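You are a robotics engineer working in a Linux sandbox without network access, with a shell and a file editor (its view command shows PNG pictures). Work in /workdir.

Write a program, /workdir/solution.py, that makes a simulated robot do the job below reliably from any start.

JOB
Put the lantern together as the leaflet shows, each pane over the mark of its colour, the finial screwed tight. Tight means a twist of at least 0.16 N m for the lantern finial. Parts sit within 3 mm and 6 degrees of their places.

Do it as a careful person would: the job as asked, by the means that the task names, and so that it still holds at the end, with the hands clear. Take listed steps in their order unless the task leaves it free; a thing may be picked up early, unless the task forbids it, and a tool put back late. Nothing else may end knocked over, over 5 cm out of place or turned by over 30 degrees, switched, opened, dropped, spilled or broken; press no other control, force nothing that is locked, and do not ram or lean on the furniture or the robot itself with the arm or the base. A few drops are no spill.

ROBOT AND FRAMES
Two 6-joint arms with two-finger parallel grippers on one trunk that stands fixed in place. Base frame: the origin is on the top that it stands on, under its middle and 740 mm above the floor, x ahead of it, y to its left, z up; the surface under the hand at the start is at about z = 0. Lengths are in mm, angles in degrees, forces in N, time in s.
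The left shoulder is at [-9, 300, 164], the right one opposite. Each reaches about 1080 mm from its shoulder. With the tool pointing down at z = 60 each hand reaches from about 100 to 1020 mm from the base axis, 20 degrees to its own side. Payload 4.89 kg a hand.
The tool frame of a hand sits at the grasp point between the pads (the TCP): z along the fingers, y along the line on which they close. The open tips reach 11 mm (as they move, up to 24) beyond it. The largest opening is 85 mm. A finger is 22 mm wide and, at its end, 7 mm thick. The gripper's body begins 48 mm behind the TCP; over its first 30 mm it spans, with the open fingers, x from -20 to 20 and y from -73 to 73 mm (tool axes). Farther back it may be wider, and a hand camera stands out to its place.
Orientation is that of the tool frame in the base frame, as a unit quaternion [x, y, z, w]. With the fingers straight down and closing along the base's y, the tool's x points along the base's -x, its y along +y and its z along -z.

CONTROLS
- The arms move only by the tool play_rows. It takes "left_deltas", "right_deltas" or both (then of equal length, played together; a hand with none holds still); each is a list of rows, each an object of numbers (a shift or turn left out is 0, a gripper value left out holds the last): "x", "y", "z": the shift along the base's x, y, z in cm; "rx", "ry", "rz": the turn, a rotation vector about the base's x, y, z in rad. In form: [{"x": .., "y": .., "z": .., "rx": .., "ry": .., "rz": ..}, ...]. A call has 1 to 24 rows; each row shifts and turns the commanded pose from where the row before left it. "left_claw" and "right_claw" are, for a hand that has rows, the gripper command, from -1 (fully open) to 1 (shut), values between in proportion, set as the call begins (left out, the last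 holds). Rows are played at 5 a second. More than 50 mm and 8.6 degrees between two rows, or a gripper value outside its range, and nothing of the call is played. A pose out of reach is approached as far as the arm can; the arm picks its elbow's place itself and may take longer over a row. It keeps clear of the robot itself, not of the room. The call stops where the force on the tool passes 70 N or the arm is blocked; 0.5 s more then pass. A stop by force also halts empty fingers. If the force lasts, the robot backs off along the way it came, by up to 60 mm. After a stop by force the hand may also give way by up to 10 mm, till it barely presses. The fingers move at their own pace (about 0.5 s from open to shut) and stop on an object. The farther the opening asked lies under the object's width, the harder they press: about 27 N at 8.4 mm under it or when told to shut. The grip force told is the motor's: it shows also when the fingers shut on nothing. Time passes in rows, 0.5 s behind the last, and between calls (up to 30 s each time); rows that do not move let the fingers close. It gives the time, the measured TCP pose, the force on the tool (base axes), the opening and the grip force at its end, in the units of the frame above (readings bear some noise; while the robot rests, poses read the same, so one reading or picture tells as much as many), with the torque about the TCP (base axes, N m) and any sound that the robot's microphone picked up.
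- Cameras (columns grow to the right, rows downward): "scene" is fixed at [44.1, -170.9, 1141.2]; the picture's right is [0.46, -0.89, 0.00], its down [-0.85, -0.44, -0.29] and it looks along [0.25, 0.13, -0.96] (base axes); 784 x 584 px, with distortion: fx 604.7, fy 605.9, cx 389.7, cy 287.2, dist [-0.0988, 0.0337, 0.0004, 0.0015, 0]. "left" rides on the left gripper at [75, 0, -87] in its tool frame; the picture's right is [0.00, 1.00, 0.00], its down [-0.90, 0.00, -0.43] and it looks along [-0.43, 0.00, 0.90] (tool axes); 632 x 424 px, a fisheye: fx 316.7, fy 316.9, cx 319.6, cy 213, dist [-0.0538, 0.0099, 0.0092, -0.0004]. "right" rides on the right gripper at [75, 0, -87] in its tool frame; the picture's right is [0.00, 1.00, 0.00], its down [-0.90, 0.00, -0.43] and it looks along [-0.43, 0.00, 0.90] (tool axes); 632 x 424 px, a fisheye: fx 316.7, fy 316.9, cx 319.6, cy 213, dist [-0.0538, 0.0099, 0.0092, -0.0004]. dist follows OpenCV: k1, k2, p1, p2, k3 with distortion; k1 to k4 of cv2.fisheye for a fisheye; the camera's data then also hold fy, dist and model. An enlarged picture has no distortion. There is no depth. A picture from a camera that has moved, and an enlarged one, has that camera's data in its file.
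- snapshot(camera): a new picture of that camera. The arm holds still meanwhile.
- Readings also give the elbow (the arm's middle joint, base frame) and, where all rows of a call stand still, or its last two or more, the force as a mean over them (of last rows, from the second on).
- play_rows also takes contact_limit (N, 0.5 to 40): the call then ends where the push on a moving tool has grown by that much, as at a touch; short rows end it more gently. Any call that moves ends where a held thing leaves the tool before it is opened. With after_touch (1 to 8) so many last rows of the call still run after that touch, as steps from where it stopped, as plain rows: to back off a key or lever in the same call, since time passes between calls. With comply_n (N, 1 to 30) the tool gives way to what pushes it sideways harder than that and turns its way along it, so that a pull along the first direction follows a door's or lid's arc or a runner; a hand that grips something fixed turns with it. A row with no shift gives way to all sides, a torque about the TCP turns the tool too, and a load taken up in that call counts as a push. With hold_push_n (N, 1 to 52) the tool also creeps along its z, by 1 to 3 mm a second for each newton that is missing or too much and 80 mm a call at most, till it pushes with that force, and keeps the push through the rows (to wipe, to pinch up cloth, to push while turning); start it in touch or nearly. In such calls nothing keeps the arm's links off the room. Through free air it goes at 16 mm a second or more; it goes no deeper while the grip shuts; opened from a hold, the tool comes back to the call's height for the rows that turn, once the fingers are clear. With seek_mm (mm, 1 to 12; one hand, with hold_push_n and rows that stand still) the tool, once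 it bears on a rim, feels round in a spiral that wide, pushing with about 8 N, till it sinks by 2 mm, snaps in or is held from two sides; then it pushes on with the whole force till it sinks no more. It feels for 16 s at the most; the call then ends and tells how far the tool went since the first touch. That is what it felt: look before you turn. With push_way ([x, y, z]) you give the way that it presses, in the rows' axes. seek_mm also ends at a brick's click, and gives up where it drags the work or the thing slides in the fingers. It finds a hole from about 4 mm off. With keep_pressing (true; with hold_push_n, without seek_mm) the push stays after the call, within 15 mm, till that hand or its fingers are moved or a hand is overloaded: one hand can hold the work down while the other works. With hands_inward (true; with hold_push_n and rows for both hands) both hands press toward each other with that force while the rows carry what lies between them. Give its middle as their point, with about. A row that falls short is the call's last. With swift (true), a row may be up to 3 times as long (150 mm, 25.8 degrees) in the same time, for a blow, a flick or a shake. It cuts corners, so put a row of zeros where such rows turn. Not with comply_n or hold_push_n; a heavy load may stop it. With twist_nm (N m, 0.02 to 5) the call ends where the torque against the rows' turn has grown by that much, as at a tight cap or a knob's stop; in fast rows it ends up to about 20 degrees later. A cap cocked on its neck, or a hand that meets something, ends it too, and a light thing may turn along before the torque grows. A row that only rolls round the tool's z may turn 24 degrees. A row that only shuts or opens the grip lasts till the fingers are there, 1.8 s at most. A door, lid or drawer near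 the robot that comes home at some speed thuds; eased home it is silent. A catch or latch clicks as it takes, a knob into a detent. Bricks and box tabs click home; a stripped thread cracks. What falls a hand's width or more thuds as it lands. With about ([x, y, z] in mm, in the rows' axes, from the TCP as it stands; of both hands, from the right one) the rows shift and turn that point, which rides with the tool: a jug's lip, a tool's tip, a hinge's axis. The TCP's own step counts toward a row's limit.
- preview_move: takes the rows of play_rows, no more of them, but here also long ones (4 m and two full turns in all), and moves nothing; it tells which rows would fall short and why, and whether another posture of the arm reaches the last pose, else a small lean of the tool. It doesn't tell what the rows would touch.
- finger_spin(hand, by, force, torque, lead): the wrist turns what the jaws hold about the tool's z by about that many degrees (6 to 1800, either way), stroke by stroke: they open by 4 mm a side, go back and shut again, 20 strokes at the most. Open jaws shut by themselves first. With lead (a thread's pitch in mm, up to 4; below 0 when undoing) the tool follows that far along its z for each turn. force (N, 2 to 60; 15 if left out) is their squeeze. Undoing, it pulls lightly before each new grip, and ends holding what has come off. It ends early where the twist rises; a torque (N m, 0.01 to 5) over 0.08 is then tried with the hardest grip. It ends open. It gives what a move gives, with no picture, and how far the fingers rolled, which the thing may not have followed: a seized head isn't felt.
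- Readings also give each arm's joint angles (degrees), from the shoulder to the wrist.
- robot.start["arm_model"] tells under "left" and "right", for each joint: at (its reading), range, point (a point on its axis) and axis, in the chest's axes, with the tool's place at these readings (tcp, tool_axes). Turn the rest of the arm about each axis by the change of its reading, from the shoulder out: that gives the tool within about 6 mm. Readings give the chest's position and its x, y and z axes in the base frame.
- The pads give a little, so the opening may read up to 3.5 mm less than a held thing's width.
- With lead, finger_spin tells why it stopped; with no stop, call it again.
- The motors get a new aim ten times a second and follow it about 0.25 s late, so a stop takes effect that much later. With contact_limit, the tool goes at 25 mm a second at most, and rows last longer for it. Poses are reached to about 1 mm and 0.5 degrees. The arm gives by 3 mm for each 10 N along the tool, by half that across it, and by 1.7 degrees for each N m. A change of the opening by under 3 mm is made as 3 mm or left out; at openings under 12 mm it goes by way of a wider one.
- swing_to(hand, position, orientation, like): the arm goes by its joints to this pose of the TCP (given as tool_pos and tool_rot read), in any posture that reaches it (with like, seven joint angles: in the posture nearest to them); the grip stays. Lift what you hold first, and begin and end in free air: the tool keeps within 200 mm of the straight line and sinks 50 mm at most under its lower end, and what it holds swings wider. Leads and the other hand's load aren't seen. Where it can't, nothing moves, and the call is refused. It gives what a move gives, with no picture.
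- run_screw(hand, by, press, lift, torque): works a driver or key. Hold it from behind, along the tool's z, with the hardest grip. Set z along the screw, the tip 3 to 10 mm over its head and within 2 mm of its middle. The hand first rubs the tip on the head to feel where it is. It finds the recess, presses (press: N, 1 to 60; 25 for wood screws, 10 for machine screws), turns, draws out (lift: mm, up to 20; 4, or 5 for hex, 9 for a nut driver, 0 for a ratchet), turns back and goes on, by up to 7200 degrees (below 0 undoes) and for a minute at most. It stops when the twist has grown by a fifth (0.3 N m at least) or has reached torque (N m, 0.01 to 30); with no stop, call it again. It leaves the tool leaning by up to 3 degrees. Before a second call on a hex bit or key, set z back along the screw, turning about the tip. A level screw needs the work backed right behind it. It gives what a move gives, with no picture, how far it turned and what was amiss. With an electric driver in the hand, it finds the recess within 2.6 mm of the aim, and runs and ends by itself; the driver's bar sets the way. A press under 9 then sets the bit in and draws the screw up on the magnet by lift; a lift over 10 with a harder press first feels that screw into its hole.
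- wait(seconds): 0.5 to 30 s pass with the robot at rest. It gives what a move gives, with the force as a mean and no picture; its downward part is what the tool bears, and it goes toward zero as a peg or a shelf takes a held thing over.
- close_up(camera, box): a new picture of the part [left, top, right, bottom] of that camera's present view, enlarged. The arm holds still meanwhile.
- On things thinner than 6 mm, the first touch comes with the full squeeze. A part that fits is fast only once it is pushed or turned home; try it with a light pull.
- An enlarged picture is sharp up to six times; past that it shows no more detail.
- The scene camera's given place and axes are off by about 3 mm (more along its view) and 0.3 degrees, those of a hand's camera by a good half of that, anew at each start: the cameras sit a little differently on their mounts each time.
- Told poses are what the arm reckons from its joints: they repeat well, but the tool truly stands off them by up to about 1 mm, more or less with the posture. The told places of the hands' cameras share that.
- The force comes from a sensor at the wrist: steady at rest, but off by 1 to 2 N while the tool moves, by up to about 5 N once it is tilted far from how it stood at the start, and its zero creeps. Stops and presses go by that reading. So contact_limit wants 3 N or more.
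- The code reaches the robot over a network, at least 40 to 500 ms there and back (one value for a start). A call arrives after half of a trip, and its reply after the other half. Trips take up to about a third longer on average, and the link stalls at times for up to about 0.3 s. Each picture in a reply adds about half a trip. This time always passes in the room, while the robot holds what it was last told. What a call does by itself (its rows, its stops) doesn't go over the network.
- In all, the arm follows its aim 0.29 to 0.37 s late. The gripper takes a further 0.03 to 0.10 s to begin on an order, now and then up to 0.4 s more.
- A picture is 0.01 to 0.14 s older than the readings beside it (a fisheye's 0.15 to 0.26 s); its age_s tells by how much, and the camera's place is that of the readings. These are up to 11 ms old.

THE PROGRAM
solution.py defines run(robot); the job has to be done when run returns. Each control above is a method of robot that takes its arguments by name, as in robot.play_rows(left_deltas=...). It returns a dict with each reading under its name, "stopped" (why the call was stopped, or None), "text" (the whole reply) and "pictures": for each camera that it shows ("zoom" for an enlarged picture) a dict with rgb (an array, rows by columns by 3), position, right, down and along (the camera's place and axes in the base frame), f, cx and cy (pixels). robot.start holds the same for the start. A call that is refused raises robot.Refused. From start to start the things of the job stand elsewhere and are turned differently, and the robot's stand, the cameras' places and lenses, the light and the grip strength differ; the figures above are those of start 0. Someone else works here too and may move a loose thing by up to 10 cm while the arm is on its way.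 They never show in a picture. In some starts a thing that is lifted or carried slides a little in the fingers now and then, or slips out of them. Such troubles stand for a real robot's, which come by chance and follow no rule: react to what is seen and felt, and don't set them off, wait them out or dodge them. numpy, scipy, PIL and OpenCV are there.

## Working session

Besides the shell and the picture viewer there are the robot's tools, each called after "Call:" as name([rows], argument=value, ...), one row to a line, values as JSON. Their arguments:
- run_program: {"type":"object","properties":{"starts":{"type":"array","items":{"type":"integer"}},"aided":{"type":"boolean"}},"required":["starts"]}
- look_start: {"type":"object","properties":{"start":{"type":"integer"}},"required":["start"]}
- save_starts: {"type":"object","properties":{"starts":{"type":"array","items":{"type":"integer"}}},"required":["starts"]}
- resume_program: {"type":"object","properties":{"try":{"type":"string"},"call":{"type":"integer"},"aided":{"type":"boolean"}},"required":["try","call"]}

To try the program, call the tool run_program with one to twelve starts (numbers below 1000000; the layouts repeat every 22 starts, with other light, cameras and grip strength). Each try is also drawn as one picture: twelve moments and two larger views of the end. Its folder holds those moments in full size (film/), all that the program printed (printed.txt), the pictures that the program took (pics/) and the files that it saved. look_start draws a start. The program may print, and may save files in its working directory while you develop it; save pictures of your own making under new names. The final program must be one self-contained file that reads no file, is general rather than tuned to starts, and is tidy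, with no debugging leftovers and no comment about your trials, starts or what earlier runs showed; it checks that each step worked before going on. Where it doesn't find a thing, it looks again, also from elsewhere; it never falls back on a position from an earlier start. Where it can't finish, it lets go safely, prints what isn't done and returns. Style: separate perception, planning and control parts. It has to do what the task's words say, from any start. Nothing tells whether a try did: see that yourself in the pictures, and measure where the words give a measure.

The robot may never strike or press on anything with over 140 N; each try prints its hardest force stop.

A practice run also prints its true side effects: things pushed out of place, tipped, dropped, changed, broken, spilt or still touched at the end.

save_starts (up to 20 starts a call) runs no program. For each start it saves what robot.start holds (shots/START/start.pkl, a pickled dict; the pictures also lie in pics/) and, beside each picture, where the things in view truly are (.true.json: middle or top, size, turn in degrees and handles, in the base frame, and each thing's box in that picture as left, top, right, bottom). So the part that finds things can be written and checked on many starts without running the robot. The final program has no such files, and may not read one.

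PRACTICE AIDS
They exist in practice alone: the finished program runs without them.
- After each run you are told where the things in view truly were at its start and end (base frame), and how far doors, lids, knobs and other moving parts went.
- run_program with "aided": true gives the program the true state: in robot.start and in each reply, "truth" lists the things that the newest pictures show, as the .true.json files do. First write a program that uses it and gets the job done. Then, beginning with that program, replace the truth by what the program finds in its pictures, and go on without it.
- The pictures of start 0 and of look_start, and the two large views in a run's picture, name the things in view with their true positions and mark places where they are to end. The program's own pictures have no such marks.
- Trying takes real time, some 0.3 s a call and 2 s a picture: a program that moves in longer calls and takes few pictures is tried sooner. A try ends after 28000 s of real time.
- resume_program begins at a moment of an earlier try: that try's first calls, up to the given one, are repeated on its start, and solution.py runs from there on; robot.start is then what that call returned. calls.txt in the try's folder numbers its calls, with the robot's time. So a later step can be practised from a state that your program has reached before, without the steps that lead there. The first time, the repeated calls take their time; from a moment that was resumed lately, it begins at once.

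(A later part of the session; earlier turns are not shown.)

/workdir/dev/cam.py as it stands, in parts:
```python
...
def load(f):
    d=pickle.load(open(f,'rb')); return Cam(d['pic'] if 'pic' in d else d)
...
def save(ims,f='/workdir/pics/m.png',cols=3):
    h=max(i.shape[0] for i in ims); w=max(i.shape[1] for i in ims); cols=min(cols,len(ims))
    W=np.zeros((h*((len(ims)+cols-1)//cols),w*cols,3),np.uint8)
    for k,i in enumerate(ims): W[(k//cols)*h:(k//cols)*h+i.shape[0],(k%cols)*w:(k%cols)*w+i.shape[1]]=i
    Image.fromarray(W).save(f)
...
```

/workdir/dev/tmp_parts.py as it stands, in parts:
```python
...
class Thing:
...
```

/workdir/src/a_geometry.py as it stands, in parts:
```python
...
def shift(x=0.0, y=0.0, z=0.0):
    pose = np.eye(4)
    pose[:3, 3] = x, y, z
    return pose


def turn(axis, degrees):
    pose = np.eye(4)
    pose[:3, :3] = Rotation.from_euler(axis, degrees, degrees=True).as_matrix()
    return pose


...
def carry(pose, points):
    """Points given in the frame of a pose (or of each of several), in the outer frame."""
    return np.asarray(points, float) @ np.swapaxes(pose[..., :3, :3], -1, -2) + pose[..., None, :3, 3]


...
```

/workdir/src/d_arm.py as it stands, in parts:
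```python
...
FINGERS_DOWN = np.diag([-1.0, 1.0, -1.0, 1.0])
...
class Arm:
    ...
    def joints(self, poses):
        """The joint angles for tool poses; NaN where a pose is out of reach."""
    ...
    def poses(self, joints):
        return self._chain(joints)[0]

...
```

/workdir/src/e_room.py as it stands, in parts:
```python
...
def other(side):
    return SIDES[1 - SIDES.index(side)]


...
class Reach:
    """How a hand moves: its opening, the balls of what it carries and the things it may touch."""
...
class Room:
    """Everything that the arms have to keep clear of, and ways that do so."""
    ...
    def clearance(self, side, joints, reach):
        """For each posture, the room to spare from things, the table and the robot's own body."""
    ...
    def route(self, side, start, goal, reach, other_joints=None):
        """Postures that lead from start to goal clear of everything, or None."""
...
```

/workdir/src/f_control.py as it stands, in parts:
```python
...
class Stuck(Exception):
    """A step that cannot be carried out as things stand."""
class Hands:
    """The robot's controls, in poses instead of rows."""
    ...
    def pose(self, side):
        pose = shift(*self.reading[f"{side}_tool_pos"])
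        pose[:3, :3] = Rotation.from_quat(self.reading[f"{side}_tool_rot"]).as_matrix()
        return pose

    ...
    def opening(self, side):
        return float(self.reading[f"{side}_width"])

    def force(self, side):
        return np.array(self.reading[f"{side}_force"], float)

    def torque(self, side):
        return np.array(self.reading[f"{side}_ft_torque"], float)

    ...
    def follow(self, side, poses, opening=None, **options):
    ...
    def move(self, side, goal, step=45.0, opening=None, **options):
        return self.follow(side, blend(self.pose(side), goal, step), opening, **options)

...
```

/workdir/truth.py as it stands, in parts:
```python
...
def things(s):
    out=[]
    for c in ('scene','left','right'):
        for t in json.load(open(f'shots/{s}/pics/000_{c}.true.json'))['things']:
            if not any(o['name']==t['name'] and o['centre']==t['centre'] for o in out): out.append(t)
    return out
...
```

```bash
cd /workdir; cat src/d_arm.py src/e_room.py src/f_control.py
```

```text
# ============================================================================ planning: the arms

FINGERS_DOWN = np.diag([-1.0, 1.0, -1.0, 1.0])
FULL_OPENING = 85.0


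def finger_reach(opening):
    """How far the finger tips reach beyond the TCP."""
    return np.sqrt(57.5 ** 2 - (opening / 2 - 5.5) ** 2) - 33.0


def hand_balls(opening):
    """Balls (x, y, z, radius) in the tool frame that fill the hand."""
    tip, pad = finger_reach(opening), opening / 2
    balls = [(0, 0, z, 42) for z in (-285, -242, -200, -160)]
    balls += [(0, 0, -122, 39), (83, 0, -101, 22), (55, 0, -118, 12), (-42, 0, -103, 27), (0, 0, -70, 24)]
    for side in (-1, 1):
        balls += [(x, side * (pad + 3.5), tip - 4, 4) for x in (-7, 7)]
        balls += [(x, side * (pad + 6), tip - z, 7) for x in (-4.5, 4.5) for z in (13, 24, 35)]
        balls += [(0, side * (pad + 16), tip - 50, 16), (0, side * (pad / 2 + 35), -58, 16), (0, side * 55, -80, 17)]
    return np.array(balls, float)


class Arm:
    """Closed-form kinematics of one arm, elbow up, and the balls that fill its links."""

    UPPER, FORE, OFFSET, WRIST, TOOL = 425.0, 392.0, 134.0, 100.0, 242.0

    def __init__(self, model, chest):
        self.base = np.array(model["point"][0]) + chest
        self.side = np.sign(self.base[1])
        self.limits = np.delete(np.array(model["range"]), 2, axis=0)

    def _plane(self, first_joint):
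        bearing = np.radians(-self.side * first_joint)
        ahead = np.stack([np.cos(bearing), np.sin(bearing), 0 * bearing], -1)
        return ahead, self.side * np.cross(ahead, UP)

    def joints(self, poses):
        """The joint angles for tool poses; NaN where a pose is out of reach."""
        tool_x, tool_z = poses[..., :3, 0], poses[..., :3, 2]
        wrist = poses[..., :3, 3] - self.TOOL * tool_z - self.base
        with np.errstate(invalid="ignore"):
            out = np.sqrt(wrist[..., 0] ** 2 + wrist[..., 1] ** 2 - self.OFFSET ** 2)
            pan = -self.side * np.arctan2(wrist[..., 1], wrist[..., 0]) - np.arctan2(self.OFFSET, out)
            ahead, inward = self._plane(np.degrees(pan))
            link = unit(self.side * np.cross(inward, tool_z))
            link_out, link_up = (link * ahead).sum(-1), link[..., 2]
            r, z = out - self.WRIST * link_out, wrist[..., 2] - self.WRIST * link_up
            elbow = np.arccos((r * r + z * z - self.UPPER ** 2 - self.FORE ** 2) / (2 * self.UPPER * self.FORE))
            lift = np.arctan2(r, z) - np.arctan2(self.FORE * np.sin(elbow), self.UPPER + self.FORE * np.cos(elbow))
            pitch = lift + elbow + np.arctan2(link_up, link_out)
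            swing = np.arccos(np.clip((tool_z * inward).sum(-1), -1.0, 1.0))
            roll = np.arctan2(self.side * (tool_x * np.cross(tool_z, link)).sum(-1), -(tool_x * link).sum(-1))
        middle = self.limits.mean(1)
        return wrap(np.degrees(np.stack([pan, lift, elbow, pitch, swing, roll], -1)) - middle) + middle

    def _chain(self, joints):
        ahead, inward = self._plane(joints[..., 0])
        _, lift, elbow, pitch, swing, roll = np.moveaxis(np.radians(joints), -1, 0)[..., None]
        upper = self.UPPER * (np.sin(lift) * ahead + np.cos(lift) * UP)
        fore = self.FORE * (np.sin(lift + elbow) * ahead + np.cos(lift + elbow) * UP)
        link = np.cos(pitch - lift - elbow) * ahead + np.sin(pitch - lift - elbow) * UP
        tool_z = np.cos(swing) * inward + np.sin(swing) * self.side * np.cross(link, inward)
        tool_x = -np.cos(roll) * link + np.sin(roll) * self.side * np.cross(tool_z, link)
        poses = np.zeros(joints.shape[:-1] + (4, 4))
        poses[..., :3, :3] = np.stack([tool_x, np.cross(tool_z, tool_x), tool_z], -1)
        poses[..., :3, 3] = self.base + upper + fore + self.OFFSET * inward + self.WRIST * link + self.TOOL * tool_z
        poses[..., 3, 3] = 1.0
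        return poses, np.stack([upper, fore, inward, link], -2)

    def poses(self, joints):
        return self._chain(joints)[0]

    # Shares of the upper arm and forearm, mm inward, mm along the wrist link, radius.
    LINK_BALLS = np.array(
        [(0, 0, w, 0, 60) for w in (0, 40, 80, 120, 158)]
        + [(s, 0, 138, 0, 54) for s in np.linspace(0.15, 0.88, 7)]
        + [(1, 0, w, 0, 60) for w in (0, 50, 100, 155)]
        + [(1, s, 7, 0, 42) for s in np.linspace(0.15, 0.9, 7)]
        + [(1, 1, w, 0, 43) for w in (-10, 35, 80)]
        + [(1, 1, 134, a, 43) for a in (-15, 40)], float)

    def balls(self, joints, hand):
        """Centres and radii of the balls of the links, then of the given balls of the hand."""
        poses, vectors = self._chain(joints)
        centres = np.concatenate([self.base + self.LINK_BALLS[:, :4] @ vectors, carry(poses, hand[:, :3])], -2)
        return centres, np.r_[self.LINK_BALLS[:, 4], hand[:, 3]]


# ============================================================================ planning: ways through the room

SIDES = ("left", "right")
WALL_X = 740.0
JOINT_MARGIN = 4.0


def other(side):
    return SIDES[1 - SIDES.index(side)]


@dataclass
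class Reach:
    """How a hand moves: its opening, the balls of what it carries and the things it may touch."""
    opening: float = FULL_OPENING
    load: np.ndarray = field(default_factory=lambda: np.zeros((0, 4)))
    touches: tuple = ()

    def balls(self):
        return np.vstack([hand_balls(self.opening), self.load])


class Room:
    """Everything that the arms have to keep clear of, and ways that do so."""

    SHOULDER, UPPER_ARM, FOREARM = 5, 12, 23    # where these end among an arm's balls

    def __init__(self, start):
        chest = np.array(start["chest position"])
        self.arms = {side: Arm(start["arm_model"][side], chest) for side in SIDES}
        self.things = []
        self.unseen = Solids()
        self.trunk = (Solids.cylinder(shift(), 50, (0, 90)) + Solids.box(shift(), (-120, 66), (-32, 32), (75, 125))
                      + Solids.cylinder(shift(-20, 0, 100) @ turn("y", -12.8), 26, (0, 690))
                      + Solids.box(shift(), (-210, -60), (-70, 70), (750, 1100)))
        for arm in self.arms.values():
            foot = shift(*arm.base[:2])
            self.trunk += Solids.cylinder(foot, 76, (0, 60)) + Solids.cylinder(foot, 61, (0, 232))

    def solids(self, without=()):
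        return sum((thing.solids() for thing in self.things if thing not in without), self.unseen)

    def clearance(self, side, joints, reach):
        """For each posture, the room to spare from things, the table and the robot's own body."""
        arm = self.arms[side]
        usable = ((joints > arm.limits[:, 0] + JOINT_MARGIN) & (joints < arm.limits[:, 1] - JOINT_MARGIN)).all(-1)
        usable &= (joints[:, 2] > 12) & (joints[:, 2] < 156) & (np.abs(joints[:, 4] - 90) < 68)
        spare = np.full(len(joints), -np.inf)
        if not usable.any():
            return spare
        centres, radii = arm.balls(joints[usable], reach.balls())
        links = len(arm.LINK_BALLS)
        carried = self.solids(without=[thing for thing in self.things if thing.held])
        gaps = np.concatenate([carried.distance(centres[:, :links]) - 8,
                               self.solids(reach.touches).distance(centres[:, links:]) - 3], 1) - radii
        gaps[:, :self.SHOULDER] = np.where(gaps[:, :self.SHOULDER] > -8.5, np.inf, gaps[:, :self.SHOULDER] + 8.5)
        gaps = np.minimum(gaps, WALL_X - centres[..., 0] - radii)
        gaps = np.minimum(gaps, np.where(radii > 10, centres[..., 2] - radii - 4, np.inf))
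        far = slice(self.SHOULDER, None)
        gaps[:, far] = np.minimum(gaps[:, far], self.trunk.distance(centres[:, far]) - radii[far] - 14)
        own = self._between(centres[:, :self.UPPER_ARM], radii[:self.UPPER_ARM],
                            centres[:, self.FOREARM:], radii[self.FOREARM:])
        spare[usable] = np.minimum(gaps.min(1), own - 28)
        return spare

    @staticmethod
    def _between(centres, radii, other_centres, other_radii):
        squares = ((centres ** 2).sum(-1)[..., None] + (other_centres ** 2).sum(-1)[..., None, :]
                   - 2 * centres @ np.swapaxes(other_centres, -1, -2))
        return (np.sqrt(np.maximum(squares, 0.0)) - radii[:, None] - other_radii).min((-1, -2))

    def from_other(self, side, joints, reach, other_joints):
        """For each posture, the room to spare from the other arm in the given posture."""
        return self._between(*self.arms[side].balls(joints, reach.balls()),
                             *self.arms[other(side)].balls(other_joints, hand_balls(FULL_OPENING))) - 25

    def straight(self, side, start, goal, step=20.0):
        """The postures along a straight move of the tool, both ends included."""
        joints = self.arms[side].joints(np.concatenate([start[None], blend(start, goal, step)]))
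        if np.nanmax(np.abs(np.diff(joints, axis=0)), initial=0.0) > 60:
            joints[-1] = np.nan
        return joints

    def _swing(self, side, start, goal):
        """The postures along a move by the joints, at most one row apart."""
        poses = self.arms[side].poses(np.linspace(start, goal, 21))
        steps = inverse(poses[:-1]) @ poses[1:]
        rows = np.maximum(np.linalg.norm(steps[:, :3, 3], axis=1) / 44,
                          np.degrees(Rotation.from_matrix(steps[:, :3, :3]).magnitude()) / 7.6) + 1e-6
        along = np.r_[0.0, np.cumsum(rows)]
        share = np.interp(np.linspace(0, along[-1], int(np.ceil(along[-1])) + 1), along, np.linspace(0, 1, 21))
        return start + share[:, None] * (goal - start)

    def _detours(self, side, start, goal):
        """Lists of postures to pass between two others, the short ways first."""
        arm = self.arms[side]
        ends = arm.poses(np.array([start, goal]))
        yield []
        for height in ends[:, 2, 3].max() + np.array([0, 40, 90, 160, 250]):
            raised = ends.copy()
            raised[:, 2, 3] = height
            yield list(arm.joints(raised))
        for height, out in itertools.product((330, 450, 580), (400, 280, 560)):
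            raised = ends.copy()
            raised[:, 2, 3] = np.maximum(np.minimum(raised[:, 2, 3] + 100, height), raised[:, 2, 3])
            first, last = arm.joints(raised)
            drawn_in = self.posture(side, 0, out, height)
            yield [first] + [np.r_[end[0], drawn_in[1:5], end[5]] for end in (first, last)] + [last]
            yield [np.r_[end[0], drawn_in[1:5], end[5]] for end in (start, goal)]

    def posture(self, side, pan, out, height):
        """Fingers down, that far out and high, with the first joint at pan and the last at zero."""
        arm = self.arms[side]
        joints = arm.joints(shift(arm.base[0] + out, arm.base[1] - arm.side * arm.OFFSET, height) @ FINGERS_DOWN)
        return np.r_[pan, joints[1:]]

    def route(self, side, start, goal, reach, other_joints=None):
        """Postures that lead from start to goal clear of everything, or None."""
        def spare(joints):
            room = self.clearance(side, joints, reach)
            if other_joints is not None:
                room = np.minimum(room, self.from_other(side, joints, reach, other_joints))
            return room

        at_start, at_goal = spare(np.array([start, goal]))
        if not at_goal > 0:
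            return None
        for wanted in (25.0, 6.0):
            for vias in self._detours(side, start, goal):
                corners = [start, *vias, goal]
                if np.isnan(corners).any():
                    continue
                way = np.concatenate([self._swing(side, a, b)[1:] for a, b in zip(corners, corners[1:])
                                      if np.abs(a - b).max() > 0.2] or [goal[None]])
                fine = np.stack([(np.vstack([start, way[:-1]]) + way) / 2, way], 1).reshape(-1, 6)
                count = np.arange(1, len(fine) + 1)
                needed = np.minimum(wanted, np.minimum(at_start - 2 + 3 * count, at_goal - 2 + 3 * (count[::-1] - 1)))
                if (spare(fine) > needed).all():
                    return way
        return None


# ============================================================================ control

class Stuck(Exception):
    """A step that cannot be carried out as things stand."""


class Hands:
    """The robot's controls, in poses instead of rows."""

    def __init__(self, robot):
        self.robot = robot
        self.reading = robot.start

    def pose(self, side):
        pose = shift(*self.reading[f"{side}_tool_pos"])
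        pose[:3, :3] = Rotation.from_quat(self.reading[f"{side}_tool_rot"]).as_matrix()
        return pose

    def joints(self, side):
        return np.delete(np.array(self.reading[f"{side}_joint angles"], float), 2)

    def opening(self, side):
        return float(self.reading[f"{side}_width"])

    def force(self, side):
        return np.array(self.reading[f"{side}_force"], float)

    def torque(self, side):
        return np.array(self.reading[f"{side}_ft_torque"], float)

    def _rows(self, side, poses):
        poses = np.concatenate([self.pose(side)[None], poses])
        shifts = np.diff(poses[:, :3, 3], axis=0) / 10
        turns = Rotation.from_matrix(poses[1:, :3, :3] @ np.swapaxes(poses[:-1, :3, :3], 1, 2)).as_rotvec()
        return [dict(zip(("x", "y", "z", "rx", "ry", "rz"), map(float, row))) for row in np.hstack([shifts, turns])]

    def play(self, side, rows, opening=None, **options):
        """Plays rows and tells why they were stopped, if they were."""
        if opening is not None:
            options[f"{side}_claw"] = float(np.clip(1 - opening / 42.5, -1, 1))
        self.reading = self.robot.play_rows(**{f"{side}_deltas": rows}, **options)
        return self.reading["stopped"]

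    def follow(self, side, poses, opening=None, **options):
        for first in range(0, len(poses), 22):
            batch = poses[first:first + 22]
            batch = np.concatenate([blend(self.pose(side), batch[0], 48.0, 8.4), batch[1:]])[:24]
            stopped = self.play(side, self._rows(side, batch), opening, **options)
            if stopped:
                return stopped
        return None

    def move(self, side, goal, step=45.0, opening=None, **options):
        return self.follow(side, blend(self.pose(side), goal, step), opening, **options)

    def grip(self, side, opening, rows=3):
        self.play(side, [{}] * rows, opening)
        return self.opening(side)
```

```bash
cd /workdir; cat dev/cam.py dev/base.py dev/tmp_parts.py truth.py mont.py; cat dev/collect1.py
```

```text
import numpy as np, cv2, pickle, json
from PIL import Image
class Cam:
    def __init__(s,p):
        s.rgb=p.get('rgb'); s.pos=np.array(p['position'],float)
        R=np.array([p['right'],p['down'],p['along']],float).T
        u,_,v=np.linalg.svd(R); s.R=u@v
        s.f=p['f']; s.fy=p.get('fy',p['f']); s.cx=p['cx']; s.cy=p['cy']; s.model=p.get('model'); s.dist=p.get('dist')
    def proj(s,P):
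        q=(np.asarray(P,float)-s.pos)@s.R
        if s.model=='fisheye':
            r=np.hypot(q[...,0],q[...,1])+1e-9; th=np.arctan2(r,q[...,2]); t2=th*th; k=s.dist
            m=th*(1+t2*(k[0]+t2*(k[1]+t2*(k[2]+t2*k[3]))))/r
            x,y=q[...,0]*m,q[...,1]*m
        else:
            x,y=q[...,0]/q[...,2],q[...,1]/q[...,2]
            if s.model=='radial':
                k1,k2,p1,p2,k3=s.dist; r2=x*x+y*y; m=1+r2*(k1+r2*(k2+r2*k3))
                x,y=x*m+2*p1*x*y+p2*(r2+2*x*x),y*m+p1*(r2+2*y*y)+2*p2*x*y
        return np.stack([s.f*x+s.cx,s.fy*y+s.cy],-1)
    def ray(s,uv):
        uv=np.asarray(uv,float); x=(uv[...,0]-s.cx)/s.f; y=(uv[...,1]-s.cy)/s.fy
        if s.model=='fisheye':
            td=np.hypot(x,y)+1e-9; th=td.copy(); k=s.dist
            for _ in range(8):
                t2=th*th; th=td/(1+t2*(k[0]+t2*(k[1]+t2*(k[2]+t2*k[3]))))
            d=np.stack([x/td*np.sin(th),y/td*np.sin(th),np.cos(th)],-1)
        elif s.model=='radial':
            n=cv2.undistortPoints(uv.reshape(-1,1,2),np.array([[s.f,0,s.cx],[0,s.fy,s.cy],[0,0,1]]),np.array(s.dist)).reshape(uv.shape)
            d=np.concatenate([n,np.ones_like(n[...,:1])],-1)
        else: d=np.stack([x,y,np.ones_like(x)],-1)
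        d=d@s.R.T
        return d/np.linalg.norm(d,axis=-1,keepdims=True)
    def hit(s,uv,z):
        d=s.ray(uv); return s.pos+d*((z-s.pos[2])/d[...,2])[...,None]
    def rect(s,o,ex,ey,w,h,res):
        a=np.arange(-w/2,w/2,res); b=np.arange(-h/2,h/2,res)
        P=np.array(o,float)+a[None,:,None]*np.array(ex,float)+b[:,None,None]*np.array(ey,float)
        m=s.proj(P).astype(np.float32)
        return cv2.remap(s.rgb,m[...,0],m[...,1],cv2.INTER_CUBIC)
def load(f):
    d=pickle.load(open(f,'rb')); return Cam(d['pic'] if 'pic' in d else d)
def loadpng(f):
    p=json.load(open(f[:-4]+'.json')); p['rgb']=np.array(Image.open(f).convert('RGB')); return Cam(p)
def grid(im,res,step=5,gain=1.0):
    im=np.clip(im.astype(float)*gain,0,255).astype(np.uint8).copy(); h,w=im.shape[:2]; ov=im.copy()
    for n,ax in ((w,0),(h,1)):
        for k in range(-int(n*res/2/step),int(n*res/2/step)+1):
            c=int(round(n/2+k*step/res)); col=(0,255,255) if k%2==0 else (255,255,255)
            if ax==0: cv2.line(ov,(c,0),(c,h),col,1); cv2.putText(im,str(k*step),(c+2,12),0,0.4,(255,255,0)); cv2.putText(ov,str(k*step),(c+2,12),0,0.4,(255,255,0))
            else: cv2.line(ov,(0,c),(w,c),col,1); cv2.putText(im,str(k*step),(2,c-2),0,0.4,(255,255,0)); cv2.putText(ov,str(k*step),(2,c-2),0,0.4,(255,255,0))
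    return cv2.addWeighted(im,0.75,ov,0.25,0)
def save(ims,f='/workdir/pics/m.png',cols=3):
    h=max(i.shape[0] for i in ims); w=max(i.shape[1] for i in ims); cols=min(cols,len(ims))
    W=np.zeros((h*((len(ims)+cols-1)//cols),w*cols,3),np.uint8)
    for k,i in enumerate(ims): W[(k//cols)*h:(k//cols)*h+i.shape[0],(k%cols)*w:(k%cols)*w+i.shape[1]]=i
    Image.fromarray(W).save(f)
def tri(cams,uvs):
    A=np.zeros((3,3));b=np.zeros(3)
    for c,uv in zip(cams,uvs):
        d=c.ray(np.array(uv,float)); M=np.eye(3)-np.outer(d,d); A+=M; b+=M@c.pos
    P=np.linalg.solve(A,b)
    return P,[np.round(c.proj(P)-uv,1) for c,uv in zip(cams,uvs)]
import numpy as np, pickle, time
from scipy.spatial.transform import Rotation as Rot
from PIL import Image

def tool_R(yaw=0.0, pitch=0.0):
    """fingers down; yaw about base z; pitch leans the fingers away from the camera side"""
    R0=np.diag([-1.0,1.0,-1.0])
    return Rot.from_euler('z',yaw,degrees=True).as_matrix()@Rot.from_euler('y',-pitch,degrees=True).as_matrix()@R0

class Dev:
    def __init__(s,robot):
        s.r=robot; s.last=robot.start; s.n=0
    def pose(s,h):
        return np.array(s.last[h+'_tool_pos'],float), Rot.from_quat(s.last[h+'_tool_rot']).as_matrix()
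    def move(s,h,p,R=None,step=45,claw=None,**kw):
        p0,R0=s.pose(h)
        if R is None: R=R0
        d=np.array(p,float)-p0; rv=Rot.from_matrix(R@R0.T).as_rotvec()
        n=max(1,int(np.ceil(np.linalg.norm(d)/step)),int(np.ceil(np.degrees(np.linalg.norm(rv))/8)))
        rows=[dict(x=d[0]/n/10,y=d[1]/n/10,z=d[2]/n/10,rx=rv[0]/n,ry=rv[1]/n,rz=rv[2]/n) for _ in range(n)]
        while rows:
            a={h+'_deltas':rows[:24]}; rows=rows[24:]
            if claw is not None: a[h+'_claw']=claw
            s.last=s.r.play_rows(**a,**kw)
            if s.last['stopped']: print('stopped',s.last['stopped']); break
        return s.last
    def snap(s,cam,name):
        o=s.r.snapshot(camera=cam); p=o['pictures'][cam]
        pickle.dump({'pic':p,'read':{k:v for k,v in o.items() if k!='pictures'}},open(name+'.pkl','wb'))
        Image.fromarray(p['rgb']).save(name+'.png'); return o
    def zoom(s,cam,box,name):
        o=s.r.close_up(camera=cam,box=box); p=o['pictures']['zoom']
        pickle.dump({'pic':p,'read':{k:v for k,v in o.items() if k!='pictures'}},open(name+'.pkl','wb'))
        Image.fromarray(p['rgb']).save(name+'.png'); return o
    def view(s,h,target,dist,yaw,elev,name,size=None,snap=False):
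        """camera looks at target from `dist`, elev deg above the horizon; yaw = heading of the view"""
        pitch=(90-elev)-25.5
        R=tool_R(yaw,pitch)
        al=R@np.array([-0.43,0,0.903])
        cam=np.array(target,float)-dist*al
        p=cam-R@np.array([75,0,-87.])
        s.move(h,p,R)
        s.last=s.r.wait(seconds=0.5)
        if snap: s.snap(h,name+'_full')
        if size:
            r=316.7*size/2/dist
            s.zoom(h,[int(319.6-r),int(213-r),int(319.6+r),int(213+r)],name)

@dataclass(eq=False)
class Thing:
    name: str
    pose: np.ndarray
    held: bool=False
    def solids(s):
        I=shift()
        if s.name=='frame': o=Solids.cylinder(I,85,(0,24))+Solids.cylinder(I,73,(0,116))
        if s.name=='roof': o=Solids.cylinder(I,79,(0,25))+Solids.cylinder(I,55,(0,50))+Solids.cylinder(I,20,(0,75))+Solids.cylinder(I,4,(0,121))
        if s.name=='pane': o=Solids.box(I,(-20,20),(-2,2),(12,103))+Solids.box(I,(-34,34),(-24,24),(0,28))
        if s.name in('cup','dome','finial'): o=Solids.cylinder(I,25,(0,34))
        if s.name=='candle': o=Solids.cylinder(I,13,(0,71))
        if s.name=='holder': o=Solids.box(I,(-92,92),(-34,34),(0,28))
        if s.name=='leaflet': o=sum((Solids.box(I,(-210,210),(-96+38*k,96),(0,53*(k+1))) for k in range(5)),Solids())
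        return o.at(s.pose)
import json,glob,pickle
def things(s):
    out=[]
    for c in ('scene','left','right'):
        for t in json.load(open(f'shots/{s}/pics/000_{c}.true.json'))['things']:
            if not any(o['name']==t['name'] and o['centre']==t['centre'] for o in out): out.append(t)
    return out
if __name__=='__main__':
    for s in range(24):
        d=pickle.load(open(f'shots/{s}/start.pkl','rb'))
        print('==',s,d['left_tool_pos'],d['right_tool_pos'],d['chest position'], d['arm_model']['left']['point'][0],d['arm_model']['right']['point'][0])
        print('  ','; '.join(f"{t['name'].replace('lantern ','')} {[int(v) for v in t['centre']]} y{int(t['yaw'])}"+(f" t{t['tilt']}" if t['tilt'] else '') for t in sorted(things(s),key=lambda t:t['name']) if t['name']!='lantern pane'))
import sys
from PIL import Image
def mont(files,out,cols=3,rot=0,scale=1.0):
    ims=[Image.open(f).convert('RGB') for f in files]
    if rot: ims=[i.rotate(rot,expand=True) for i in ims]
    if scale!=1: ims=[i.resize((int(i.width*scale),int(i.height*scale)),Image.LANCZOS) for i in ims]
    w=max(i.width for i in ims);h=max(i.height for i in ims)
    W=Image.new('RGB',(w*min(cols,len(ims)),h*((len(ims)+cols-1)//cols)))
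    for k,i in enumerate(ims): W.paste(i,((k%cols)*w,(k//cols)*h))
    W.save(out)
if __name__=='__main__':
    mont(sys.argv[5:],sys.argv[1],int(sys.argv[2]),int(sys.argv[3]),float(sys.argv[4]))

def run(robot):
    H=Hands(robot); R=Room(robot.start)
    def go(side,q):
        w=R.route(side,H.joints(side),q,Reach(),H.joints(other(side)))
        if w is None: print('no route',side,q.round()); return False
        s=H.follow(side,R.arms[side].poses(w))
        if s: print('stopped',s)
    for side in SIDES:
        q=R.posture(side,H.joints(side)[0],400,450); q[3]-=25; q[5]=q[0]
        go(side,q)
    tr={s:robot.snapshot(camera=s)['truth'] for s in SIDES}
    def dist(t,s): return np.hypot(*(np.array(t['centre'][:2])-R.arms[s].base[:2]))
    side=min(SIDES,key=lambda s:min(dist(t,s) for t in tr[s] if t['name']=='lantern pane'))
    robot.snapshot(camera=side)
    prev=None; q=H.joints(side); A=R.arms[side]
    for a in np.arange(q[0],-100,-3):
        q[0]=a
        s=H.follow(side,A.poses(q[None]))
        P=sorted([(t['centre'],t['yaw'],t['tilt']) for t in H.reading['truth'] if t['name']=='lantern pane' and dist(t,side)<260])
        if (prev and P!=prev) or s:
            ah,inw=A._plane(H.joints(side)[0])
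            print('moved at',H.joints(side),s)
            for (c,y,t),n in zip(prev,P):
                u=np.array([np.cos(np.radians(y)),np.sin(np.radians(y)),0])
                print([(round((np.array(c)+k*u-A.base)@inw),round((np.array(c)+k*u-A.base)@ah)) for k in (-20,20)],np.array(n[0])-c,n[2])
            return
        prev=P
    print('none; nearest',min(np.hypot(*(np.array(c[:2])-A.base[:2])) for c,_,_ in P))
```

View /workdir/start0/pics/000_scene.png

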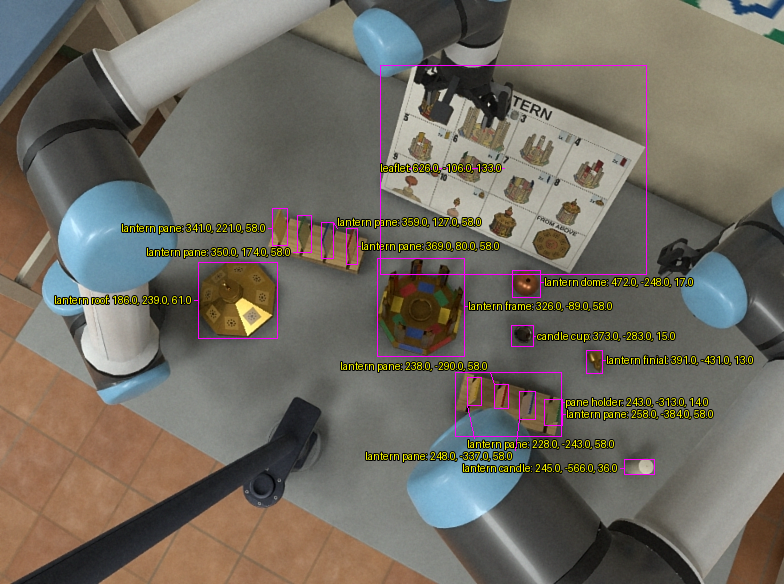

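```bash
cd /workdir; ls runs/004_start0 runs/005_start0 runs/008_start45; python3 mont.py pics/m.png 4 0 0.6 $(ls runs/004_start0/*.png | grep -v _full | head -16); cat shots/0/pics/000_scene.true.json | head -c 2500
```

```text
runs/004_start0:
calls.txt
candle.pkl
candle.png
cup.pkl
cup.png
dome.pkl
dome.png
dome_side.pkl
dome_side.png
film
film.png
finial.pkl
finial.png
finial_a.pkl
finial_a.png
finial_b.pkl
finial_b.png
finial_full.pkl
finial_full.png
finial_top.pkl
finial_top.png
finial_top_full.pkl
finial_top_full.png
frame_35.pkl
frame_35.png
frame_60.pkl
frame_60.png
frame_60_full.pkl
frame_60_full.png
frame_posts.pkl
frame_posts.png
frame_top.pkl
frame_top.png
frame_top_full.pkl
frame_top_full.png
holder.pkl
holder.png
holder2.pkl
holder2.png
holder2_full.pkl
holder2_full.png
holder_full.pkl
holder_full.png
pics
printed.txt
roof.pkl
roof.png
roof_full.pkl
roof_full.png
roof_side.pkl
roof_side.png
roof_side_full.pkl
roof_side_full.png
roof_stud.pkl
roof_stud.png
solution.py

runs/005_start0:
calls.txt
film
film.png
grip0.pkl
grip0.png
grip26.pkl
grip26.png
grip40.pkl
grip40.png
grip85.pkl
grip85.png
gripz0.pkl
gripz0.png
gripz26.pkl
gripz26.png
gripz40.pkl
gripz40.png
gripz85.pkl
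gripz85.png
hand_a.pkl
hand_a.png
hand_b.pkl
hand_b.png
hand_c.pkl
hand_c.png
pics
pole_full.pkl
pole_full.png
post_45.pkl
post_45.png
post_top.pkl
post_top.png
printed.txt
rim_side.pkl
rim_side.png
ring_side.pkl
ring_side.png
ring_top.pkl
ring_top.png
roof_side.pkl
roof_side.png
roof_stud.pkl
roof_stud.png
roof_top.pkl
roof_top.png
solution.py

runs/008_start45:
calls.txt
film
film.png
log.pkl
pics
printed.txt
solution.py
{"time_s": 0.0, "things": [{"name": "lantern frame", "centre": [326.0, -89.0, 58.0], "size": [156.0, 156.0, 116.0], "yaw": 148.0, "tilt": 0, "foot_top_z": [0.0, 116.0], "box": [377, 258, 464, 356]}, {"name": "lantern pane", "centre": [238.0, -290.0, 58.0], "size": [40.0, 4.0, 91.0], "yaw": 12.0, "tilt": 0, "foot_top_z": [12.0, 103.0], "box": [494, 384, 508, 408]}, {"name": "lantern pane", "centre": [359.0, 127.0, 58.0], "size": [40.0, 4.0, 91.0], "yaw": 11.0, "tilt": 0, "foot_top_z": [12.0, 103.0], "box": [321, 222, 333, 258]}, {"name": "lantern roof", "centre": [186.0, 239.0, 61.0], "size": [146.0, 146.0, 121.0], "yaw": -156.0, "tilt": 0, "foot_top_z": [0.0, 121.0], "box": [198, 262, 277, 338]}, {"name": "lantern pane", "centre": [369.0, 80.0, 58.0], "size": [40.0, 4.0, 91.0], "yaw": 11.0, "tilt": 0, "foot_top_z": [12.0, 103.0], "box": [346, 228, 357, 264]}, {"name": "lantern pane", "centre": [228.0, -243.0, 58.0], "size": [40.0, 4.0, 91.0], "yaw": 12.0, "tilt": 0, "foot_top_z": [12.0, 103.0], "box": [467, 377, 481, 405]}, {"name": "lantern candle", "centre": [245.0, -566.0, 36.0], "size": [26.0, 26.0, 71.0], "yaw": 7.0, "tilt": 0, "foot_top_z": [0.0, 71.0], "box": [624, 459, 654, 474]}, {"name": "lantern pane", "centre": [350.0, 174.0, 58.0], "size": [40.0, 4.0, 91.0], "yaw": 11.0, "tilt": 0, "foot_top_z": [12.0, 103.0], "box": [297, 215, 311, 252]},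 {"name": "lantern pane", "centre": [248.0, -337.0, 58.0], "size": [40.0, 4.0, 91.0], "yaw": 12.0, "tilt": 0, "foot_top_z": [12.0, 103.0], "box": [519, 391, 535, 419]}, {"name": "lantern pane", "centre": [341.0, 221.0, 58.0], "size": [40.0, 4.0, 91.0], "yaw": 11.0, "tilt": 0, "foot_top_z": [12.0, 103.0], "box": [272, 208, 287, 245]}, {"name": "candle cup", "centre": [373.0, -283.0, 15.0], "size": [36.0, 36.0, 30.0], "yaw": -28.0, "tilt": 0, "foot_top_z": [0.0, 30.0], "box": [511, 325, 533, 346]}, {"name": "lantern dome", "centre": [472.0, -248.0, 17.0], "size": [51.0, 48.0, 34.0], "yaw": -145.0, "tilt": 0, "foot_top_z": [0.0, 34.0], "box": [512, 270, 540, 297]}, {"name": "lantern pane", "centre": [258.0, -384.0, 58.0], "size": [40.0, 4.0, 91.0], "yaw": 12.0, "tilt": 0, "foot_top_z": [12.0, 103.0], "box": [544, 399, 562, 425]}, {"name": "lantern finial", "centre": [391.0, -431.0, 13.0], "size": [26.0, 26.0, 39.0], "yaw": -137.0, "tilt": 90, "foot_top_z": [0.0, 26.0], "box": [586, 350, 602, 373]}, {"name": "leaflet", "centre": [626.0, -106.0, 133.0], "size": [420.0, 193.0, 265.0], "yaw": -89.0, "tilt": 0, "foot
```

View /workdir/pics/m.png

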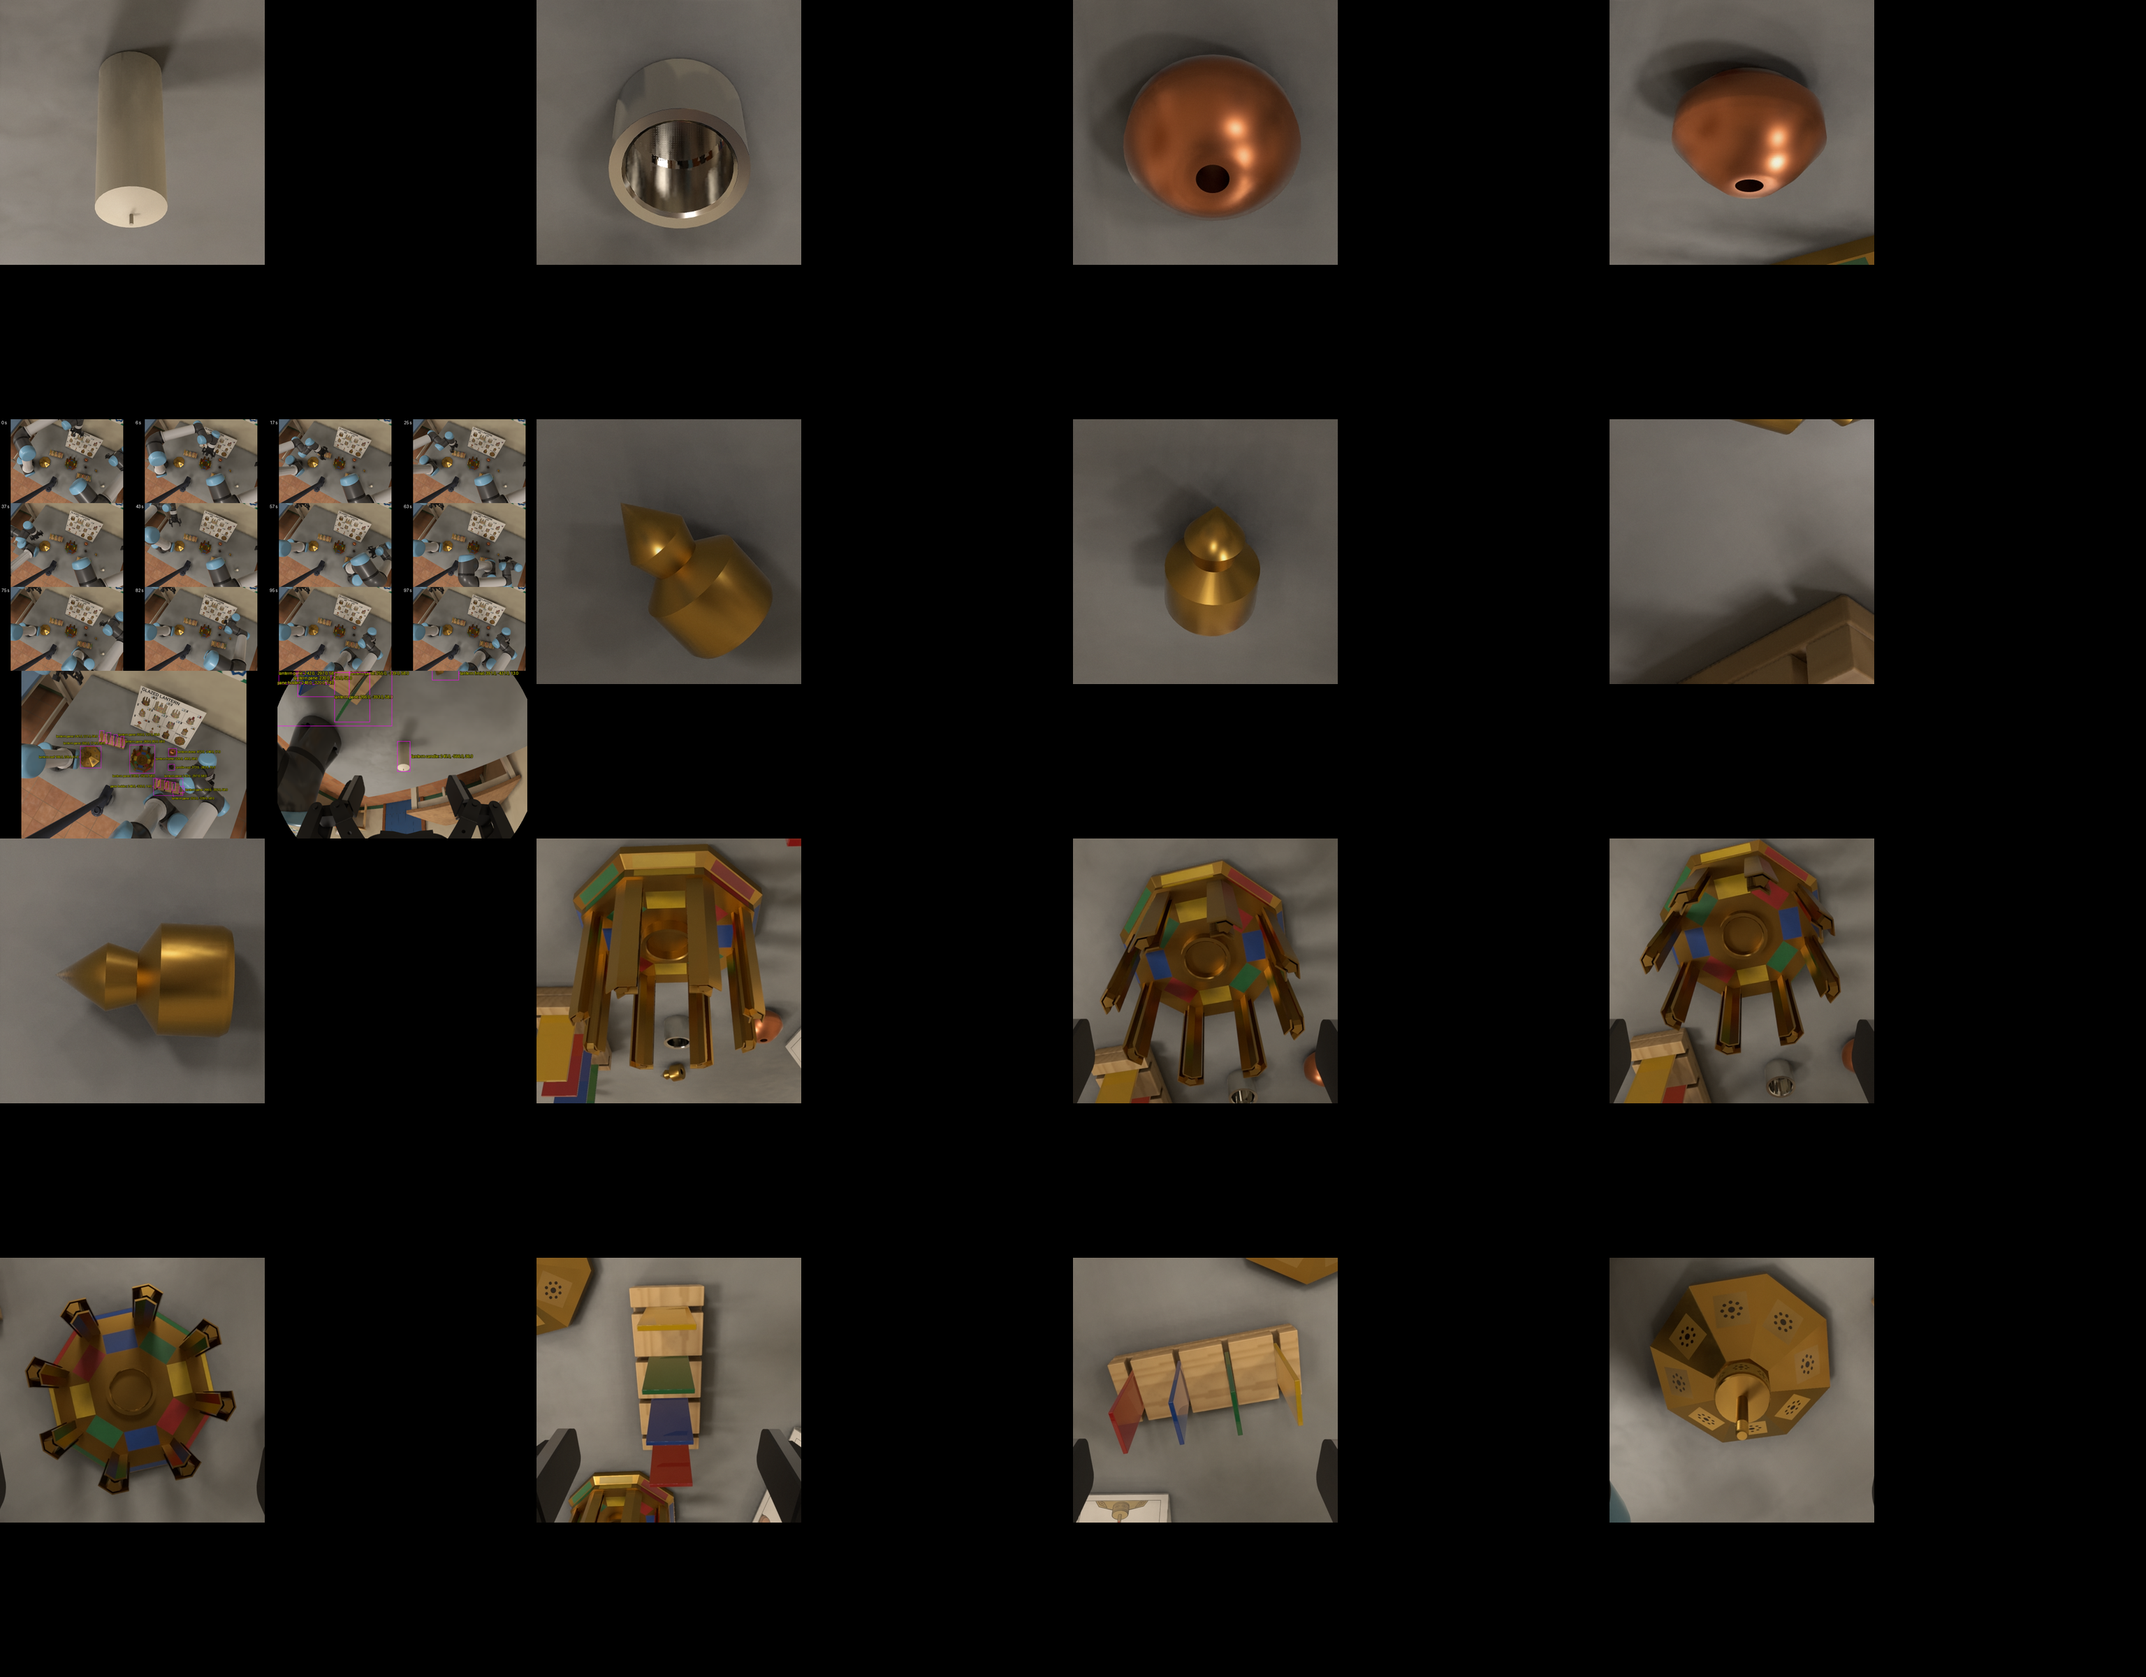

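```bash
cd /workdir; python3 - <<'E'
import re
s=open('src/e_room.py').read()
s=s.replace("""        gaps[:, :self.SHOULDER] = np.where(gaps[:, :self.SHOULDER] > -8.5, np.inf, gaps[:, :self.SHOULDER] + 8.5)
""","""        gaps[:, :self.SHOULDER] += 5
""")
open('src/e_room.py','w').write(s)
s=open('src/d_arm.py').read()
s=s.replace("[(0, 0, w, 0, 60) for w in (0, 40, 80, 120, 158)]","[(0, 0, w, 0, r) for w, r in ((0, 60), (45, 60), (90, 62), (134, 87), (158, 62))]")
open('src/d_arm.py','w').write(s)
E
cat > dev/exp_common.py <<'E'

import pickle
from PIL import Image
class Exp:
    def __init__(s,robot,start=None):
        s.r=robot; s.H=Hands(robot); s.R=Room(start or robot.start); s.n=0
    def go(s,side,goal,reach=None,opening=None):
        q=s.R.arms[side].joints(goal) if goal.ndim==2 else goal
        w=s.R.route(side,s.H.joints(side),q,reach or Reach(),s.H.joints(other(side)))
        if w is None: raise Stuck(f'no route {side} {q.round()} {s.R.clearance(side,q[None],reach or Reach())}')
        st=s.H.follow(side,s.R.arms[side].poses(w),opening)
        if st: raise Stuck(st)
        if goal.ndim==2: s.H.move(side,goal)
    def tell(s,side,what):
        H=s.H; print(what,H.pose(side)[:3,3].round(1),'F',H.force(side),'T',H.torque(side),'w',H.opening(side),H.reading[side+'_grip_force'],H.reading['stopped'] or '',H.reading.get('sound') or '')
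    def zoom(s,side,point,size,name):
        P=s.H.pose(side); c=carry(P,[[75,0,-87.]])[0]
        q=(np.array(point)-c)@P[:3,:3]@np.array([[0,1,0],[-.903,0,-.43],[-.43,0,.903]]).T
        r=np.hypot(q[0],q[1])+1e-9; th=np.arctan2(r,q[2]); m=th*(1-0.0538*th*th)/r*316.7
        u,v=319.6+q[0]*m,213+q[1]*m; h=max(316.7*size/2/np.linalg.norm(q),20)
        box=[int(max(u-h,0)),int(max(v-h,0)),int(min(u+h,631)),int(min(v+h,423))]
        o=s.r.close_up(camera=side,box=box); p=o['pictures']['zoom']
        pickle.dump({'pic':p,'tool':P,'truth':o.get('truth'),'opening':s.H.opening(side)},open(name+'.pkl','wb')); Image.fromarray(p['rgb']).save(name+'.png')
        return o.get('truth')
def down(x,y,z,yaw): return shift(x,y,z)@turn('z',yaw)@FINGERS_DOWN
def load_layout(E,k):
    for n,c,y in LAY[k]:
        E.R.things.append(Thing(n,shift(c[0],c[1],0)@turn('z',y+(90 if n in('leaflet',) else 0))))
E
python3 - <<'E'
import json
L=json.load(open('/workdir/dev/layouts.json'))
print(type(L)); l=L[0] if isinstance(L,list) else L['0']; print(l)
E
```

```text
<class 'dict'>
[['frame', [326.0, -89.0, 58.0], 148.0], ['pane', [238.0, -290.0, 58.0], 12.0], ['pane', [359.0, 127.0, 58.0], 11.0], ['roof', [186.0, 239.0, 61.0], -156.0], ['pane', [369.0, 80.0, 58.0], 11.0], ['pane', [228.0, -243.0, 58.0], 12.0], ['candle', [245.0, -566.0, 36.0], 7.0], ['pane', [350.0, 174.0, 58.0], 11.0], ['pane', [248.0, -337.0, 58.0], 12.0], ['pane', [341.0, 221.0, 58.0], 11.0], ['cup', [373.0, -283.0, 15.0], -28.0], ['dome', [472.0, -248.0, 17.0], -145.0], ['pane', [258.0, -384.0, 58.0], 12.0], ['finial', [391.0, -431.0, 13.0], -137.0], ['leaflet', [626.0, -106.0, 133.0], -89.0], ['holder', [243.0, -313.0, 14.0], -78.0], ['holder', [355.0, 150.0, 14.0], -79.0]]
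```

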